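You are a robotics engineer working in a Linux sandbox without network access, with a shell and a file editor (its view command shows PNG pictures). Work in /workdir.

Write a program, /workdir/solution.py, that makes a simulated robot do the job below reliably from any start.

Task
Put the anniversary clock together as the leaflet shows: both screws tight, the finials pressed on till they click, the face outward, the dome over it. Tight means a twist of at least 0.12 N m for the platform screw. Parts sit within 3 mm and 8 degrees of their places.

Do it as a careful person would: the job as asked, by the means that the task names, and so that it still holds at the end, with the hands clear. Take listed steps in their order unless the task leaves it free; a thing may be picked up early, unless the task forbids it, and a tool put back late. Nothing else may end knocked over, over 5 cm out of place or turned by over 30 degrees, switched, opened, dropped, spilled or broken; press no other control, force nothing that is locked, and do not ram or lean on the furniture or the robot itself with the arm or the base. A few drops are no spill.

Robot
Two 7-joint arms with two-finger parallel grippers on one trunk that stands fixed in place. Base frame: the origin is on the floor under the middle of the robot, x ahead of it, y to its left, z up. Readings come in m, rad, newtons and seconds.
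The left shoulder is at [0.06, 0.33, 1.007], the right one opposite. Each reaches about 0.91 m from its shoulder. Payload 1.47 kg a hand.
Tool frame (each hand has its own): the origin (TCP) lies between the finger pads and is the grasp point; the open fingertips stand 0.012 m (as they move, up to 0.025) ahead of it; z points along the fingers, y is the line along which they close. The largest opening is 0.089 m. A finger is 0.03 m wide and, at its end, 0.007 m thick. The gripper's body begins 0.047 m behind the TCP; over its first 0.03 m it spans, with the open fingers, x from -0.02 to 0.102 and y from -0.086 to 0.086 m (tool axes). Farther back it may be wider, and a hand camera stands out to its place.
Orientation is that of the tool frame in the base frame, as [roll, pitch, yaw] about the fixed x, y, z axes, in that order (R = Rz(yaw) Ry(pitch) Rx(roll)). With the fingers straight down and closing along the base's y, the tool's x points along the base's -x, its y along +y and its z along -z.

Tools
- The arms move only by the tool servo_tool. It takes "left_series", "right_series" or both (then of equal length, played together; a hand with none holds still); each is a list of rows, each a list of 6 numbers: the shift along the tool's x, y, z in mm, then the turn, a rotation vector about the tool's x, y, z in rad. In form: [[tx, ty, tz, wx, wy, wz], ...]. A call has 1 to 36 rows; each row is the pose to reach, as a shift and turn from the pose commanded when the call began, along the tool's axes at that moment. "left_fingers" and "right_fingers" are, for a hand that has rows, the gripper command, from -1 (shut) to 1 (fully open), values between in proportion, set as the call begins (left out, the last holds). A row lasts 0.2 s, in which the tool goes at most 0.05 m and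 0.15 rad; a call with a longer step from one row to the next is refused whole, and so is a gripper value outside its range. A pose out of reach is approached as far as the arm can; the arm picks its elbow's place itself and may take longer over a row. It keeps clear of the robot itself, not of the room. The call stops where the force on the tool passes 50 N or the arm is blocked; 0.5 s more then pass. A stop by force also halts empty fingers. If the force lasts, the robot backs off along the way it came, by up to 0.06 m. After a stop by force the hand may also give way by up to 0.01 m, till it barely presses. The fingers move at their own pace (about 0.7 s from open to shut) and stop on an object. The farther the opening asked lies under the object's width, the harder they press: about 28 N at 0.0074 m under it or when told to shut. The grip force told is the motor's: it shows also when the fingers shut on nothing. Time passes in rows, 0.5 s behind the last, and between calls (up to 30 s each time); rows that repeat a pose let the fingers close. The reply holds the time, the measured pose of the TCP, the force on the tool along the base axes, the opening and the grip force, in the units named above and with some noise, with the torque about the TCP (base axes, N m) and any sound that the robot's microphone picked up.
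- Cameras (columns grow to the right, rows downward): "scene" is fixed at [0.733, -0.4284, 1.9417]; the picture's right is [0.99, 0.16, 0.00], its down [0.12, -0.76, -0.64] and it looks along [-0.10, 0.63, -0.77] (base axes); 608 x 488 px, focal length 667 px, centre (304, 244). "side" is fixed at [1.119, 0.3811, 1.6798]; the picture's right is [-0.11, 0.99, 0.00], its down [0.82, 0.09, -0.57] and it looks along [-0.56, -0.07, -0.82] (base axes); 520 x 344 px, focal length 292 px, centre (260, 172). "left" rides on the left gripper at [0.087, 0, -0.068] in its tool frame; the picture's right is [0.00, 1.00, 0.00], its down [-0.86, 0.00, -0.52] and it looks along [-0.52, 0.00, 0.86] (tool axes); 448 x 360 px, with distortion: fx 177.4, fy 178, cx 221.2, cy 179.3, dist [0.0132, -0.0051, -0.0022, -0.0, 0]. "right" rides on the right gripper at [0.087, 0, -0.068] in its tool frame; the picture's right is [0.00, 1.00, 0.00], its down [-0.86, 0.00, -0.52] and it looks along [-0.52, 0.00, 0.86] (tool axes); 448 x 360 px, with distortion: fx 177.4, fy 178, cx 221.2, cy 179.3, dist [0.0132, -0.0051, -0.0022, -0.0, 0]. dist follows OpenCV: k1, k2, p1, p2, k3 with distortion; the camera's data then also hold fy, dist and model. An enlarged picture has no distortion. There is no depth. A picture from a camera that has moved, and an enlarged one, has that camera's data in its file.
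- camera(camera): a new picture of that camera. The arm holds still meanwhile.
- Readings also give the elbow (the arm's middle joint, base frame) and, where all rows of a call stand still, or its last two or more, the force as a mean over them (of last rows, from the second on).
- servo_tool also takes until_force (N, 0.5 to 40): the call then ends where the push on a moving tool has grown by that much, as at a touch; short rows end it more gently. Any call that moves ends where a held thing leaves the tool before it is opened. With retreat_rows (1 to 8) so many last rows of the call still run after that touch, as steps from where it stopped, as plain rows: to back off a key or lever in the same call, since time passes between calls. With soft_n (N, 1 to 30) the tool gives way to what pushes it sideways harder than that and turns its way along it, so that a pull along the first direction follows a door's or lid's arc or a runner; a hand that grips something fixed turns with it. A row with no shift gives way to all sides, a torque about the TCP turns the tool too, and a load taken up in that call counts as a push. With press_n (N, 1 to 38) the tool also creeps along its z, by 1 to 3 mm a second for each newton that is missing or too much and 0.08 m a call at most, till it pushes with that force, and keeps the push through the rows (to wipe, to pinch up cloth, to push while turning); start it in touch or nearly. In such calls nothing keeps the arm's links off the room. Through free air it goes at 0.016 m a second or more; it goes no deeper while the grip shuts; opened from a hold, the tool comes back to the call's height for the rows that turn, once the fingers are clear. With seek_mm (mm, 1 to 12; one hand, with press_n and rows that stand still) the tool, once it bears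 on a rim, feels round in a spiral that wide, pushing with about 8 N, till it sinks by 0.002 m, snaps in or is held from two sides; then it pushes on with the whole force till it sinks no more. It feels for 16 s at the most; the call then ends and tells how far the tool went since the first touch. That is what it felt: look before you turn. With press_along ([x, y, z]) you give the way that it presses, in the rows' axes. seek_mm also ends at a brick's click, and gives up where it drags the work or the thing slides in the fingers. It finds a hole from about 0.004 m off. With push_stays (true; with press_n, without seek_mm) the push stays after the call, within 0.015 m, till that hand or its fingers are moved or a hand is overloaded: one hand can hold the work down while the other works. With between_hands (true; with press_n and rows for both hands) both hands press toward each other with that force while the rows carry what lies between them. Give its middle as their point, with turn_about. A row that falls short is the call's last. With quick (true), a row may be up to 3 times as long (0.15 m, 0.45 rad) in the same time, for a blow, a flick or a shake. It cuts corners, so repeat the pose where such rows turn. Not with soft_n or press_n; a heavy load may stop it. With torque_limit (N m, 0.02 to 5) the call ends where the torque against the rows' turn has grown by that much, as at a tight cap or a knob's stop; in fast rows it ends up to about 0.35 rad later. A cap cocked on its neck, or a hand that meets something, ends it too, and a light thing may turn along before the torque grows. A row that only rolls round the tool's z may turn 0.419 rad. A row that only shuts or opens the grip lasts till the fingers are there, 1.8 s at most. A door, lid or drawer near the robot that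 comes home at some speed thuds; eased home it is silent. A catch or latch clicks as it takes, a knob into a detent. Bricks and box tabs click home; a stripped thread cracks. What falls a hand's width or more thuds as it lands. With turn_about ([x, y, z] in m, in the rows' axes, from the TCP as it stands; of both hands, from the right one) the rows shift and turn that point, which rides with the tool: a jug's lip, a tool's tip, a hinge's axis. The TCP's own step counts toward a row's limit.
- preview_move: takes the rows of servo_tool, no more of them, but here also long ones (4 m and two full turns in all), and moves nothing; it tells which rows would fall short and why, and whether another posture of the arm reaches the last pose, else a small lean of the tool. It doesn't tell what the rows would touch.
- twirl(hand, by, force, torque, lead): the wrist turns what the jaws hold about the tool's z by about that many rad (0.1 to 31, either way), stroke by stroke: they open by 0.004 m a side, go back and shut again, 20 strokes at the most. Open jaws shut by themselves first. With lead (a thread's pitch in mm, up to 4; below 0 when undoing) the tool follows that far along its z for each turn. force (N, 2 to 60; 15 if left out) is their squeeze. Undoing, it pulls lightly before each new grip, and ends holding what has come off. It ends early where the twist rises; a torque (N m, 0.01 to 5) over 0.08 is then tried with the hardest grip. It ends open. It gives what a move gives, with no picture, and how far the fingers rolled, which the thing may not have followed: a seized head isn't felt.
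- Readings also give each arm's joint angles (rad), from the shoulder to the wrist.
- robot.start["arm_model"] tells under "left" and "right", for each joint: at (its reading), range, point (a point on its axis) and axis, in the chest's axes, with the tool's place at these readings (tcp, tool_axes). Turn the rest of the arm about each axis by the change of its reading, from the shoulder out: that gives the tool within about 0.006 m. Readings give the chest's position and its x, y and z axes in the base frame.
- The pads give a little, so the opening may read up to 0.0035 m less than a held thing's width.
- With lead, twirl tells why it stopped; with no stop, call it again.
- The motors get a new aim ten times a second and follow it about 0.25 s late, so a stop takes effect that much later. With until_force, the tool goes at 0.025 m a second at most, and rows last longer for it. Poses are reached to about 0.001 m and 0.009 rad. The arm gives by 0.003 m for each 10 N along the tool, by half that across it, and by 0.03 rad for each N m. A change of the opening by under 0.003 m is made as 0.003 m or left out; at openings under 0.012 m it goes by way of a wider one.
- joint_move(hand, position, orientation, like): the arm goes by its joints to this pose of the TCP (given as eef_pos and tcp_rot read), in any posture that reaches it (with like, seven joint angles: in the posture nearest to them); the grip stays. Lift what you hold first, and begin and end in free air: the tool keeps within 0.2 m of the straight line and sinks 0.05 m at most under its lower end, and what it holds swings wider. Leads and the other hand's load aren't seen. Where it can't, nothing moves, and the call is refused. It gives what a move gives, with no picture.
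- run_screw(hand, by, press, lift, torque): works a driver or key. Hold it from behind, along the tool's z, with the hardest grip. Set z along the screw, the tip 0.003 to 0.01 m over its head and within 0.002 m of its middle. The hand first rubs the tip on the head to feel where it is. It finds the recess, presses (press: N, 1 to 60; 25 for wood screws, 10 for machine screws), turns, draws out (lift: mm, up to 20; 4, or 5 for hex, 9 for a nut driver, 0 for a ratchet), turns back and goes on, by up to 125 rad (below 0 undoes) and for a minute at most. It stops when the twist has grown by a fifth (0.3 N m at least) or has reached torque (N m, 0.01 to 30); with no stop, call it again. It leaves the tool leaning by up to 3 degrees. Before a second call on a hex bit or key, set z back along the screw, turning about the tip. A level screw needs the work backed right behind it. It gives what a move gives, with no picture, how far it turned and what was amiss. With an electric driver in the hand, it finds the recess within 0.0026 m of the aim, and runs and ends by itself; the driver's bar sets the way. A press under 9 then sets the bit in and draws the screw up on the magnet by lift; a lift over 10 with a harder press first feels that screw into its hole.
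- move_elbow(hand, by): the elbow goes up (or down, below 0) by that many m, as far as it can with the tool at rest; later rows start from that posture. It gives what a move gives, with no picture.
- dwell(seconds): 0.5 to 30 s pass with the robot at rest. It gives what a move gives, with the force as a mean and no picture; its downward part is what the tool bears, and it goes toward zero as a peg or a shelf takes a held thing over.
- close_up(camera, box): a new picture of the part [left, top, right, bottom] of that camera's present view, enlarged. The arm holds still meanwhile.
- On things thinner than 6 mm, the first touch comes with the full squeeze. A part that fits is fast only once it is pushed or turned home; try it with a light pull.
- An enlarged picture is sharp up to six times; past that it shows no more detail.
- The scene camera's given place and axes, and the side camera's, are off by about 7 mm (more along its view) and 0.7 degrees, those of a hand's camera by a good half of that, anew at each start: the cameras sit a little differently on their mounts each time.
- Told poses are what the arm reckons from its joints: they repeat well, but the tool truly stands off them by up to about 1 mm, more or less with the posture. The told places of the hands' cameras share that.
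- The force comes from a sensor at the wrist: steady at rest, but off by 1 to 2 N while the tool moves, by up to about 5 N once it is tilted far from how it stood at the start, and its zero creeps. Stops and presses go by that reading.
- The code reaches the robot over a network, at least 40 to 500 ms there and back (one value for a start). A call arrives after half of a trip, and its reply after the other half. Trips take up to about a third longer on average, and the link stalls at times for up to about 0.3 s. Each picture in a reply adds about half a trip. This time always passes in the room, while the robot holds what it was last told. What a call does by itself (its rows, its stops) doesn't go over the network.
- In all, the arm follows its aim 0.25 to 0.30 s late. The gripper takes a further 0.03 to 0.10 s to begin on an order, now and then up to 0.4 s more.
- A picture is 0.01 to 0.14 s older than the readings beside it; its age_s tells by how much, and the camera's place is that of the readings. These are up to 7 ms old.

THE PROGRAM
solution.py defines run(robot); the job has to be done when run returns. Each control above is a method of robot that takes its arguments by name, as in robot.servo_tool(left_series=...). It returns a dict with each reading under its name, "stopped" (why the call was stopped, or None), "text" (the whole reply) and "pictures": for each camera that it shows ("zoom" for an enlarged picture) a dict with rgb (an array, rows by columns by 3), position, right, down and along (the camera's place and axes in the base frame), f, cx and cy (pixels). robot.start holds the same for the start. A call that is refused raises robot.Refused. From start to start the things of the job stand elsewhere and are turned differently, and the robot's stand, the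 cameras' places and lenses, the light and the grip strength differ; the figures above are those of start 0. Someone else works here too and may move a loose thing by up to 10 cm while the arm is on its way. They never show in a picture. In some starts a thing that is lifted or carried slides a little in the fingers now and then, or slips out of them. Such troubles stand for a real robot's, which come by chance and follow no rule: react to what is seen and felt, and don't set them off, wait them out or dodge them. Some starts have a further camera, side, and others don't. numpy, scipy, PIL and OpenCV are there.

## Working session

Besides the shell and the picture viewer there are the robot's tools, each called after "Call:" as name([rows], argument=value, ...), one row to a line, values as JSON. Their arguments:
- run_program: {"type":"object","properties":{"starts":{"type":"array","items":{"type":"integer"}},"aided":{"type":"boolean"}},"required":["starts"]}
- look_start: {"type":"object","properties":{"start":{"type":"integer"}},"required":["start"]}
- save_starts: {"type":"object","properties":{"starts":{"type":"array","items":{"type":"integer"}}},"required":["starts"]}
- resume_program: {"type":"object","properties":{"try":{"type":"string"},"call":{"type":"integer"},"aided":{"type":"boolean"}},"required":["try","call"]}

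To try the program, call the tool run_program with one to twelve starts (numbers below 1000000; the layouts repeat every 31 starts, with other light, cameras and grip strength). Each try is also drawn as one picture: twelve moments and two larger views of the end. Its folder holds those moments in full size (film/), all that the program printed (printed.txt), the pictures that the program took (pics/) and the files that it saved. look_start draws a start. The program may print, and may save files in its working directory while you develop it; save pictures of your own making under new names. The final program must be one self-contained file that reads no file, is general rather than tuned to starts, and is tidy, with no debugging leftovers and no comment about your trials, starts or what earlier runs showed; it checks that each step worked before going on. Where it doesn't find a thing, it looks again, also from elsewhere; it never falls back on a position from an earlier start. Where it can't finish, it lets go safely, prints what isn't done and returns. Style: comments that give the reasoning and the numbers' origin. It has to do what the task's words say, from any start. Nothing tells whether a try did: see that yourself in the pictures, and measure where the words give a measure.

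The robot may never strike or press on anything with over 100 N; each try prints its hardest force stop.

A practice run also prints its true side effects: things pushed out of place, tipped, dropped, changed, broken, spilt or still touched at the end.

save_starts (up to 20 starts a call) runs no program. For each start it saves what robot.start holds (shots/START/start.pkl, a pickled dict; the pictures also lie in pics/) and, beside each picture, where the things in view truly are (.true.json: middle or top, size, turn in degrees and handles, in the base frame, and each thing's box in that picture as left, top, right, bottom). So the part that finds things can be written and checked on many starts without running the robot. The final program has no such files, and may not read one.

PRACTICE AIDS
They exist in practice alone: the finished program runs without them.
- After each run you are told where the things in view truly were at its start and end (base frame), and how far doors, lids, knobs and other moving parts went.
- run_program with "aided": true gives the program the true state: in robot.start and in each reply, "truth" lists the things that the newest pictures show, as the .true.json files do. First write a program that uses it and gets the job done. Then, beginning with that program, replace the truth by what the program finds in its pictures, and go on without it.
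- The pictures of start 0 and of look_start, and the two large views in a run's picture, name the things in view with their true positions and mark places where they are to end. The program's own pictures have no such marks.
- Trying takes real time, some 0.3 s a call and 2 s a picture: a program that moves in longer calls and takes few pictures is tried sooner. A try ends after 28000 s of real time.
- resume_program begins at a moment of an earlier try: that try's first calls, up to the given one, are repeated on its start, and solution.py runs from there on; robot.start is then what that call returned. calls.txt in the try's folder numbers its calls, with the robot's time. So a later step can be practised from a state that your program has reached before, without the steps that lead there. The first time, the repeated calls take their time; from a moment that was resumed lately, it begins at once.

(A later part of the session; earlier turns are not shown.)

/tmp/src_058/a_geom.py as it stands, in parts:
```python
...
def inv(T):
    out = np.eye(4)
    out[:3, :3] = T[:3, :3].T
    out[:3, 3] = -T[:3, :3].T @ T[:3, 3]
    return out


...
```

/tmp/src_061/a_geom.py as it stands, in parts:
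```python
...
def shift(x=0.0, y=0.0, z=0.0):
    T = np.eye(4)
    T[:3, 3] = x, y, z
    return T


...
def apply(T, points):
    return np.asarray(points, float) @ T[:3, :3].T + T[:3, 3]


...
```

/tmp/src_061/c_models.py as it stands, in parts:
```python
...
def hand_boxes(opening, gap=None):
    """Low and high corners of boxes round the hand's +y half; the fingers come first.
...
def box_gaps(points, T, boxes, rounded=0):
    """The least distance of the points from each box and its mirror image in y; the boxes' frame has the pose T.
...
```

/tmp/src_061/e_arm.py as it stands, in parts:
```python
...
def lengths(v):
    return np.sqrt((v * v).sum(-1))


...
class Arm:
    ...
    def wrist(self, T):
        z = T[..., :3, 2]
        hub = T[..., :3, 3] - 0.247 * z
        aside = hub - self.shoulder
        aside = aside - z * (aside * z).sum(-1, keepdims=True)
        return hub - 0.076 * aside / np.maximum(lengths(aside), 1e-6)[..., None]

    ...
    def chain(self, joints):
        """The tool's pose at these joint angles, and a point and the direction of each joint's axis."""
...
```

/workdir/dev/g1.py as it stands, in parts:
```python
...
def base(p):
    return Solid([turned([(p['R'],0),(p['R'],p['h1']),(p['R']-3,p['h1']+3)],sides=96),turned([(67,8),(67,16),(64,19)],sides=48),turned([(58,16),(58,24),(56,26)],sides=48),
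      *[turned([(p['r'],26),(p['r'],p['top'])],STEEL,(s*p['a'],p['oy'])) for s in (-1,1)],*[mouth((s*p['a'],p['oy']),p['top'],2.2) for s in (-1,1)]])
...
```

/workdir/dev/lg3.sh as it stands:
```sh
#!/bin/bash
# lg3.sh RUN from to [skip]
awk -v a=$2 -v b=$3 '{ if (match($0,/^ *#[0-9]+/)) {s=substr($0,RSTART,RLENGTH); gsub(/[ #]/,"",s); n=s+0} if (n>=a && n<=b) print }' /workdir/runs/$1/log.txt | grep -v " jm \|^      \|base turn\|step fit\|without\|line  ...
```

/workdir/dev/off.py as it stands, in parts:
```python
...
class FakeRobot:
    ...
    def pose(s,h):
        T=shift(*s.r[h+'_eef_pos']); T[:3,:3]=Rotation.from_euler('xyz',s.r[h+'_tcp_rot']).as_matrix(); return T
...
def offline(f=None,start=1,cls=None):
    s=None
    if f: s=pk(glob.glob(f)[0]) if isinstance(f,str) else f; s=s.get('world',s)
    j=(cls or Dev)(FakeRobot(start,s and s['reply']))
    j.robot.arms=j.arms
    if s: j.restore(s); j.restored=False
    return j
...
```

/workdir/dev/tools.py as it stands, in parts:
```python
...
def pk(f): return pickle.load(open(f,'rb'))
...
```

```bash
cd /workdir; N=$(grep -B3 "TROUBLE the pillar slipped" runs/061_start32/log.txt | grep -o "^ *#[0-9]*" | head -1 | tr -d ' #'); W=230 dev/lg3.sh 061_start32 $((N-3)) 1300 "stroke\|survey" | grep -v "servo_tool heard" | head -50
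```

```text
#314 last look pillar [659.9 420.2 780.3] tilt 0.0 0.6203 0.6552
#317 grip pillar 0.0152 0.0152 [ 0.25 0.57 -0.28 -0.65 0.3 1.62]
TROUBLE the pillar slipped out of the left hand 'bring', 'insert', 'travel', 'cross_over', 'swing_to', 'use']
#420 plan pillar left 0.1338 left 6.2363 staged [ -8. -32.9 16.34 -1209.2 1209.2 1209.2 ]
#430 examine pillar [849.6 49. 747.5] tilt 90.2 0.6264
#430 plan pillar left 0.1338 left 6.4942 staged [ -11.5 32.9 16.34 1209.2 1209.2 -1209.2 ]
#435 last look pillar [849.2 49.1 747.6] tilt 90.1 0.8184 0.5441
 #436 SHORT left pos [0.8435, 0.0518, 0.7904] rot [-3.138, -1.056, -0.061] q [0.757, 1.356, -0.74, 1.166, -0.033, -0.173, 0.885] elbow [0.2979, 0.1529, 1.0309] rows 3 [-12.37 0.64 5.45 -0. -0. -0. ] from [0.8422, 0.05, 0.7912] [-3
TROUBLE the left arm stopped: stopped in row 3 (left hand): the arm was blocked; the commanded pose is now the measured one 'bring', 'take', 'pick', 'move']
#528 plan pillar left 0.1338 left 7.4184 staged [ -11.5 32.9 16.34 1209.2 1209.2 -1209.2 ]
#537 examine pillar [849.7 49. 747.5] tilt 90.1 0.8036
#537 plan pillar left 0.1338 left 7.8282 staged [ -11.5 -32.9 16.34 -1209.2 1209.2 1209.2 ]
#542 last look pillar [849.2 49.1 747.5] tilt 90.2 0.5507 0.5441
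 #544 SHORT left pos [0.8475, 0.0553, 0.7807] rot [3.138, -1.063, -0.057] q [0.738, 1.393, -0.752, 1.129, -0.047, -0.183, 0.92] elbow [0.3019, 0.1579, 1.0211] rows 12 [-18.79 4. 6.69 -0. -0.01 0. ] from [0.8444, 0.0533, 0.7853] [-
TROUBLE the fingers met something on their way to the pillar 'bring', 'take', 'pick', 'grasp']
#648 plan pillar left 0.1338 left 7.8431 staged [ -11.5 32.9 16.34 1209.2 1209.2 -1209.2 ]
#657 examine pillar [849.4 49. 747.9] tilt 90.5 0.7941
#657 plan pillar left 0.1338 left 8.2315 staged [ -11.5 32.9 16.34 1209.2 1209.2 -1209.2 ]
#662 last look pillar [849.1 49.1 747.9] tilt 90.6 0.6961 0.5481
 #664 SHORT left pos [0.849, 0.059, 0.7783] rot [-3.118, -1.065, -0.066] q [0.745, 1.408, -0.777, 1.121, -0.04, -0.168, 0.934] elbow [0.3019, 0.157, 1.0168] rows 13 [-20.52 1.46 7.98 -0. -0.01 0.01] from [0.8439, 0.0507, 0.7878] [
TROUBLE the fingers met something on their way to the pillar 'bring', 'take', 'pick', 'grasp']
#764 plan pillar left 0.132 left 9.1179 staged [ -11.5 32.9 15.04 1209.2 1209.2 -1209.2 ]
#773 examine pillar [849.5 49.1 747.8] tilt 90.2 0.6534
#773 plan pillar left 0.132 left 8.9536 staged [ -8. 32.9 16.34 1209.2 1209.2 -1209.2 ]
#778 last look pillar [849.1 49.2 748. ] tilt 90.1 0.6571 0.5185
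 #779 SHORT left pos [0.8457, 0.0533, 0.7946] rot [-3.142, -1.066, -0.058] q [0.756, 1.358, -0.737, 1.164, 0.03, -0.178, 0.824] elbow [0.298, 0.153, 1.031] rows 4 [-19.34 3.19 5.73 -0.01 -0.01 0. ] from [0.8436, 0.0527, 0.7948] [-
TROUBLE the left arm stopped: stopped in row 4 (left hand): the arm was blocked (hand on something outside); the commanded pose is now the measured one 'bring', 'take', 'pick', 'move']
#878 plan pillar left 0.132 left 9.5311 staged [ -11.5 -32.9 15.04 -1209.2 1209.2 1209.2 ]
#887 examine pillar [849.5 49. 747.4] tilt 90.5 0.7741
#887 plan pillar left 0.132 left 10.1698 staged [ -11.5 -32.9 15.04 -1209.2 1209.2 1209.2 ]
#892 last look pillar [849.3 49.1 747.5] tilt 90.2 0.5577 0.5662
 #893 SHORT left pos [0.8458, 0.0562, 0.7829] rot [-3.129, -1.061, -0.066] q [0.75, 1.384, -0.757, 1.147, -0.03, -0.178, 0.901] elbow [0.3001, 0.1549, 1.0239] rows 3 [-12.26 0.1 5.56 -0.01 -0. -0. ] from [0.8433, 0.0493, 0.7904] [
TROUBLE the left arm stopped: stopped in row 3 (left hand): the arm was blocked (hand on something outside); the commanded pose is now the measured one 'bring', 'take', 'pick', 'move']
#987 plan pillar left 0.132 left 10.6621 staged [ -11.5 32.9 15.04 1209.2 1209.2 -1209.2 ]
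#996 examine pillar [849.6 49. 747. ] tilt 90.1 0.6407
#996 plan pillar left 0.132 left 10.9851 staged [ -11.5 32.9 15.04 1209.2 1209.2 -1209.2 ]
#1000 last look pillar [849.3 49.1 747.6] tilt 90.2 0.5634 0.5401
#1003 grip pillar 0.0658 0.058 [ 13.3 -8.4 -1.74 12.61 4.77 -11.82]
TROUBLE the fingers closed to 58.0 mm on the pillar 'bring', 'take', 'pick', 'grasp']
#1109 plan pillar left 0.1354 left 10.1945 staged [ -11.5 -32.9 15.04 -1209.2 1209.2 1209.2 ]
#1118 examine pillar [842.9 42.4 747.3] tilt 90.1 0.8394
#1118 plan pillar left 0.1354 left 10.6484 staged [ -11.5 -32.9 15.04 -1209.2 1209.2 1209.2 ]
#1123 last look pillar [842.6 42.4 747.2] tilt 90.4 0.6895 0.6204
 #1125 SHORT left pos [0.844, 0.0498, 0.7846] rot [-3.135, -1.079, -0.033] q [0.799, 1.415, -0.829, 1.147, 0.01, -0.157, 0.958] elbow [0.2929, 0.1451, 1.0168] rows 12 [-20.26 3.65 6.77 -0. -0.01 -0. ] from [0.8395, 0.0459, 0.7857]
TROUBLE the fingers met something on their way to the pillar 'bring', 'take', 'pick', 'grasp']
#1231 plan pillar left 0.1354 left 11.7594 staged [ -11.5 -32.9 15.04 -1209.2 1209.2 1209.2 ]
#1240 examine pillar [843.1 42.6 747.1] tilt 90.4 0.8015
#1240 plan pillar left 0.1354 left 11.7603 staged [ -11.5 32.9 15.04 1209.2 1209.2 -1209.2 ]
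#1245 last look pillar [842.6 42.6 747.2] tilt 90.4 0.7206 0.637
#1248 grip pillar 0.0658 0.058 [13.24 -4.23 -2. -2.92 20.8 -7.49]
```

```bash
cd /workdir; python dev/mont.py 4 0.9 runs/061_start50/n1025_examine_movement{0,1}.jpg runs/061_start50/n1029_lastlook_movement0.jpg runs/061_start50/n1267_lastlook_movement0.jpg runs/061_start32/n0430_examine_pillar0.jpg runs/061_start32/n0435_lastlook_pillar0.jpg $(ls runs/061_start32/film/*.png | tail -1) $(ls runs/061_start37/film/*.png | tail -1); grep -n "^MOVEMENT" -B1 -A12 src/c_models.py; grep -n '"movement"' -A5 src/f_world.py
```

```text
41-# The channel for the face runs along the movement's -y side, between two stops and behind two lips.
42:MOVEMENT = Solid([
43-    block(24, 11, (0, CASE_TOP)), block(28.4, (-18, -11), (0, 3)),
44-    *[block((s * 21, s * 28.4), (-18, -15), (0, 21.3)) for s in SIDES],
45-    *[block((s * 25.6, s * 28.4), (-15, -11), (0, 21.3)) for s in SIDES],
46-    *[pin((s * 17, 2), CASE_TOP, 42.5) for s in SIDES]])
47-
48-FINIAL_PIN = Solid([pin((0, 0), 0, 6.5)])
49-FINIAL = Solid([turned([(5.85, 0), (5.85, 16.1), (2.5, 19.1)]), turned([(2.5, 19.1), (4.1, 22.5), (0.7, 31)])])
50-
51-# The dial is on the face's -y side.
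52-FACE = Solid([
53-    Piece([(s * x, y, z) for s in SIDES for y in (-1.5, 1.5)
54-           for x, z in [(23.3, 0), (24.8, 1.5), (24.8, 48.9), (13, 55.4), (0.1, 57.4)]], BRASS),
120:    Kind("movement", MOVEMENT, spins(1), [(0,), (90, 270), (90, 0), (90, 180), (101, 90)], [
121-        Hold(26, (90, 270), 22, (10, 5), range(0, 91, 15), offsets=(0, 8)),
122-        Hold(30, (0, 180), 48, (6,), range(0, 91, 15), 0.6, (0, 8))]),
123-    Kind("finial", FINIAL, ROUND, [(0,), (90,)], [
124-        Hold(10, (90,), 11.7, (6.5, 4), range(0, 151, 15), offsets=(0, 7, 11.5)), EndHold(31)]),
125-    Kind("face", FACE, spins(1), [(90, 270), (90, 90)], [
```

View /tmp/a.png

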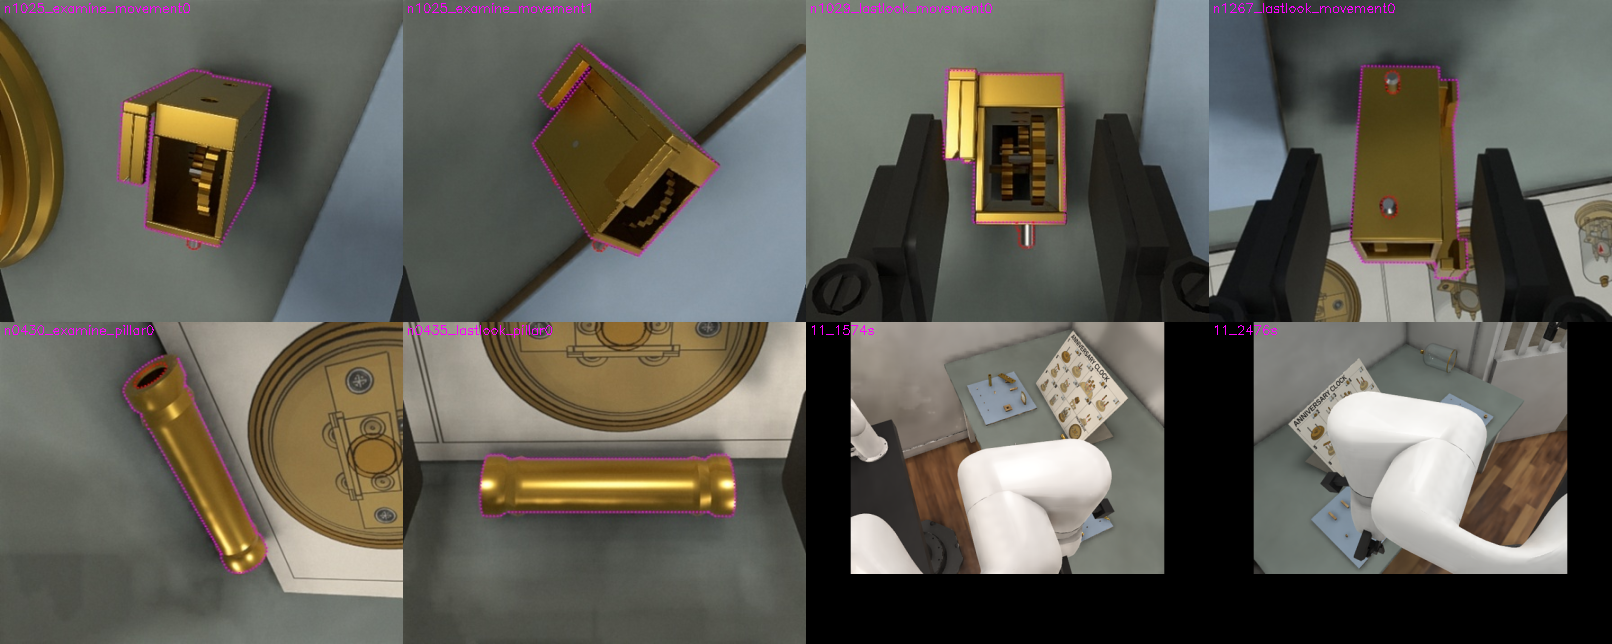

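```bash
cd /workdir; sed -n '/^class Stances/,$p' src/f_world.py; sed -n '/^def hand_boxes/,/^def hand_corners/p' src/c_models.py; sed -n '/^def box_gaps/,/^$/p' src/*.py | head -24
```

```text
class Stances:
    """The ways for one arm to have a part at one of some poses, with each grip; coming and going straight up."""

    def __init__(self, arm, room, grips, poses, rise, spare, costs=0.0, surcharge=lambda k: 0.0):
        self.arm, self.room, self.grips, self.poses, self.rise, self.spare = arm, room, grips, poses, rise, spare
        self.surcharge = surcharge    # the part of a pose's cost that takes long to work out
        self.rough = np.zeros((len(grips), len(poses))) + costs    # a quick lower bound of each stance's cost
        for g, rough in enumerate(self.rough):
            tools = poses @ grips[g].pose
            lean, roll = np.arccos(np.clip(-tools[:, 2, 2], -1, 1)), np.arcsin(np.minimum(np.abs(tools[:, 2, 1]), 1))
            lowest = (self.shape(g)[1] @ tools[:, 2, :3].T).min(0) + tools[:, 2, 3]
            rough += 0.3 * lean + 2 * roll + np.where((roll > 0.5) | (lowest < room.world.table + 0.4 * MM), np.inf, 0)
            possible = np.isfinite(rough)
            if possible.any():
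                rough[possible] += arm.strain(np.array([tools[possible], shift(z=rise) @ tools[possible]])).max(0)
        self.bound, self.known = self.rough.min(1), {}

    def shape(self, g):
        return hand_shape(self.grips[g].width + self.spare, self.grips[g].width)

    def cost(self, g, k, limit=np.inf):
        shape, tool = self.shape(g), self.poses[k] @ self.grips[g].pose
        gap, height = self.room.gap(tool, *shape)
        least = 0 if self.grips[g].rough else 0.5 * MM    # as a last resort, the fingers may brush a holder
        cost = self.rough[g, k] + tightness(gap, 5 * MM, least) + tightness(height, 2 * MM, 0.4 * MM) / 2
        for up in np.arange(0.012, self.rise + 0.011, 0.012):
            if cost < limit:
                higher = self.room.gap(backed(tool, up), *shape)[0]
                if higher < gap:
                    cost, gap = cost + tightness(higher, 5 * MM, least), higher
        if cost < limit and tool[2, 2] > -0.95 and not self.room.suits(self.arm, raised(tool, self.rise)):
            return np.inf
        return cost + self.surcharge(k) if cost < limit else cost

    def best(self, g):
        """Cost and number of the best pose for this grip."""
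        if g not in self.known:
            self.known[g] = self.search(g)
        return self.known[g]

    def search(self, g):
        best, order = (np.inf, None), np.argsort(self.rough[g])[:min(100, np.isfinite(self.rough[g]).sum())]
        for k in order[~self.room.pierced(self.poses[order] @ self.grips[g].pose, self.shape(g)[0])]:
            if self.rough[g, k] >= best[0]:
                break
            best = min(best, (self.cost(g, k, best[0]), k), key=lambda pair: pair[0])
        return best


class Strokes(Stances):
    """Stances all round a screw, 15 degrees apart; a stroke needs so many steps of them in a row, clockwise."""

    STEPS = 7

    def search(self, g):
        costs = [self.cost(g, k) if np.isfinite(rough) else np.inf for k, rough in enumerate(self.rough[g])]
        worst = np.max([np.roll(costs, step) for step in range(self.STEPS + 1)], axis=0)
        return worst.min(), int(worst.argmin())


class Plan:
    def __init__(self, cost=np.inf, thing=None, arm=None, grip=None, poses=(None,), spare=OPEN_BY, seat=None):
        self.cost, self.thing, self.arm, self.grip, self.spare = cost, thing, arm, grip, spare
        self.poses, self.taken, self.put = poses, poses[0], poses[-1]    # the part's pose at each end
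        self.seat = seat    # None if it is only set down
        self.passes_to = None   # the other hand's plan, if that one gets the part from this one


def best_plan(thing, *ends, seat=None):
    """The cheapest grip that suits these ends of a carry."""
    plan, grips = Plan(), ends[0].grips
    bounds = np.array([g.cost for g in grips]) + sum(end.bound for end in ends)
    for g in np.argsort(bounds):
        cost, poses = bounds[g], []
        for end in ends:
            if cost < plan.cost:
                more, k = end.best(g)
                cost += more - end.bound[g]
                poses.append(None if k is None else end.poses[k])
        if cost < plan.cost:
            plan = Plan(cost, thing, ends[0].arm, grips[g], poses, ends[0].spare, seat)
    return plan


def cheapest(plans):
    return min(plans, key=lambda plan: plan.cost, default=Plan())


def hand_boxes(opening, gap=None):
    """Low and high corners of boxes round the hand's +y half; the fingers come first.

    With gap, the fingers' boxes cover all openings from that one up.
    """
    h, tip = opening / 2 / MM, fingertip(opening if gap is None else gap) / MM
    inner = h if gap is None else gap / 2 / MM
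    return np.array([
        [(-FINGER_HALF, inner, tip - 41), (FINGER_HALF, h + 7, tip)],
        [(-8, inner, tip - 41), (8, h + 14, tip - 8.7)],
        [(-15, inner, tip - 70), (15, h + 20, tip - 39)],
        [(-14, h + 20, tip - 75), (14, h + 36, tip - 50)],
        [(-9, h + 36, -100), (9, h + 53, tip - 60)],
        [(-28, -54, -100), (34, 54, -47)],          # body
        [(-42, -54, -290), (42, 54, -100)],         # body and wrist
        [(-59, -19, -125), (-28, 19, -80)],         # connector
        [(66, -26, -78), (105, 26, -55)],           # camera
        [(66, -26, -102), (118, 26, -72)],
        [(34, -14, -130), (90, 14, -85)]]) * MM     # its bracket


# What one hand has to leave to the other; the robot stops by itself before their bodies meet.
HAND = Solid([block(16, 60, (-47, 25)), block((-75, 135), 105, (-150, -40)), block(75, 75, (-320, -150))], spacing=15 * MM)


def box_gaps(points, T, boxes, rounded=0):
    """The least distance of the points from each box and its mirror image in y; the boxes' frame has the pose T.

    The first so many boxes have a finger's round corners.
    """
    own = np.float32(T[:3, :3].T) @ np.float32(points.T) - np.float32(T[:3, 3] @ T[:3, :3])[:, None]
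    own[1] = np.abs(own[1])
    low, high = np.float32(boxes.transpose(1, 2, 0)[..., None])
    own = own[:, ((own > low.min(1) - 0.025) & (own < high.max(1) + 0.025)).all(0)]
    over = np.maximum(low - own[:, None], own[:, None] - high)
    if rounded:
        r = FINGER_CORNER * MM
        x, z = over[0, :rounded] + r, over[2, :rounded] + r
        over[0, :rounded] = np.hypot(np.maximum(x, 0), np.maximum(z, 0)) + np.minimum(np.maximum(x, z), 0) - r
        over[2, :rounded] = -1
    return (np.sqrt((np.maximum(over, 0) ** 2).sum(0)) + np.minimum(over.max(0), 0)).min(1, initial=0.025)


def hand_corners(boxes):
def box_gaps(points, T, boxes, rounded=0):
    """The least distance of the points from each box and its mirror image in y; the boxes' frame has the pose T.
```

```bash
cd /workdir; export OMP_NUM_THREADS=1 OPENBLAS_NUM_THREADS=1
cat > /tmp/c1.py <<'E'
exec(open('/workdir/dev/off.py').read())
QL=pk('/workdir/runs/061_start32/q.pkl')
for n,f in ((436,'n0435'),(544,'n0542'),(664,'n0662'),(779,'n0778'),(893,'n0892'),(1125,'n1123')):
    j=offline('/workdir/runs/061_start32/%s_lastlook_pillar0.pkl'%f,1); arm=j.arms[0]
    e=[q for q in QL if q[0]==n][0]; pos,rot,q,el=e[5]
    T=shift(*pos); T[:3,:3]=Rotation.from_euler('xyz',rot).as_matrix()
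    _,pts,ax=arm.chain(np.array(q)); clock=np.vstack([apply(t.pose,t.solid.cloud) for t in j.world.parts if t.host or t is j.base])
    w=arm.wrist(T); seg=w+np.outer(np.linspace(0,1,30),np.array(el)-w)
    d=lengths(clock[:,None]-seg); i,k=np.unravel_index(d.argmin(),d.shape)
    print(n,'base',(j.base.pose[:3,3]*1000).round(),'gaps clock',(box_gaps(clock,T,hand_boxes(.072),1)*1000).round(),'wrist',(w*1000).round(),'forearm gap %.0f at %d'%(d.min()*1000,k),'pt in tool',(apply(inv(T),clock[i])*1000).round(),'wrist in tool',(apply(inv(T),w)*1000).round())
    L=j.world.scenery[0]; print('    leaflet gaps',(box_gaps(apply(L.pose,L.solid.cloud),T,hand_boxes(.072),1)*1000).round())
print((apply(inv(T),pts)*1000).round())
E
python /tmp/c1.py; grep -B9 "TROUBLE the dome slipped" runs/061_start37/log.txt | cut -c1-170; sed -n '/^#437/,/^#44[0-9]/p;/^   #436/p' runs/061_start32/log.txt | cut -c1-100 | head -3
```

```text
436 base [605.  31. 740.] gaps clock [25. 25. 25. 25. 25. 25. 25. 25. 25. 25. 25.] wrist [607. 122. 868.] forearm gap 58 at 0 pt in tool [ -74.  -10. -223.] wrist in tool [ -50.  -57. -247.]
    leaflet gaps [16. 25. 25. 25. 25. 25. 25. 25. 25. 25. 25.]
544 base [605.  31. 740.] gaps clock [25. 25. 25. 25. 25. 25. 21. 25. 25. 25. 25.] wrist [612. 128. 858.] forearm gap 57 at 0 pt in tool [ -65.   -6. -229.] wrist in tool [ -49.  -58. -247.]
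    leaflet gaps [ 7. 15. 25. 25. 25. 25. 25. 25. 25. 25. 25.]
664 base [605.  31. 740.] gaps clock [25. 25. 25. 25. 25. 25. 19. 25. 25. 25. 25.] wrist [613. 128. 857.] forearm gap 57 at 0 pt in tool [ -63.   -6. -231.] wrist in tool [ -47.  -59. -247.]
    leaflet gaps [ 4. 13. 25. 25. 25. 25. 25. 25. 25. 25. 25.]
779 base [605.  30. 740.] gaps clock [25. 25. 25. 25. 25. 25. 25. 25. 25. 25. 25.] wrist [609. 125. 870.] forearm gap 61 at 0 pt in tool [ -75.   -8. -221.] wrist in tool [ -50.  -57. -247.]
    leaflet gaps [15. 24. 25. 25. 25. 25. 25. 25. 25. 25. 25.]
893 base [605.  30. 740.] gaps clock [25. 25. 25. 25. 25. 25. 23. 25. 25. 25. 25.] wrist [610. 127. 861.] forearm gap 59 at 0 pt in tool [ -66.   -6. -226.] wrist in tool [ -49.  -58. -247.]
    leaflet gaps [ 9. 18. 25. 25. 25. 25. 25. 25. 25. 25. 25.]
1125 base [600.  21. 740.] gaps clock [25. 25. 25. 25. 25. 25. 22. 25. 25. 25. 25.] wrist [608. 119. 863.] forearm gap 60 at 0 pt in tool [ -66.  -10. -230.] wrist in tool [ -43.  -63. -247.]
    leaflet gaps [11. 19. 25. 25. 25. 25. 25. 25. 25. 25. 25.]
[[-178. -259. -802.]
 [-178. -259. -802.]
 [ -40.  -58. -641.]
 [ -56.  -82. -597.]
 [ -43.  -63. -247.]
 [ -43.  -63. -247.]
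 [   0.   -1. -150.]]
   #1192 jm right dt 3.1 dq 1.99 dp 0.35 miss 0.09 0.5 [-0.2  0.2  0.   2.3 -0.  -0.2 -0. ]  
   #1196 jm right dt 2.2 dq 0.74 dp 0.07 miss 0.02 0.5 [ 0.1  0.4 -0.1  1.8 -0.4  0.5  0.5]  
   #1197 jm right dt 2.6 dq 0.86 dp 0.07 miss 0.01 1.4 [ 0.5  0.8 -0.4  1.3 -0.9  1.1  1.4]  
#1200 t=1722 examine dome [ 796.5 -449.1  839.1] tilt 0.0 0.9
#1200 t=1722 plan dome left 0.4922 right 0.9783 direct [ -93.      0.    178.04    0.   2617.99    0.  ]
   #1201 jm right dt 2.9 dq 0.98 dp 0.11 miss 0.01 0.3 [-0.1  0.6 -0.1  1.4 -0.2  0.7  0.4]  
#1204 t=1726 last look dome [ 796.3 -449.1  839.2] tilt 0.1 0.9091 0.9286
#1207 t=1732 grip dome 0.022 0.022 [ 0.19  0.13  0.08  0.22 -1.44  0.71]
   #1210 jm right dt 1.3 dq 0.62 dp 0.54 miss 0.42 276.0 [ 0.6  0.6  0.   0.9  0.   1.1 -0.1] stopped (right hand): the held thing left the tool; the commanded pose is no
TROUBLE the dome slipped out of the right hand ['work', 'bring', 'insert', 'travel', 'cross_over', 'swing_to', 'use']
   #436 servo_tool heard None stopped stopped in row 3 (left hand): the arm was blocked; the command
   #436 SHORT left pos [0.8435, 0.0518, 0.7904] rot [-3.138, -1.056, -0.061] q [0.757, 1.356, -0.74,
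```

```bash
cd /workdir; wc -l src/*.py
```

```text
    94 src/a_geom.py
    87 src/b_solid.py
   198 src/c_models.py
   246 src/d_vision.py
   229 src/e_arm.py
   487 src/f_world.py
   293 src/g_find.py
   617 src/h_hands.py
   799 src/i_job.py
  3050 total
```

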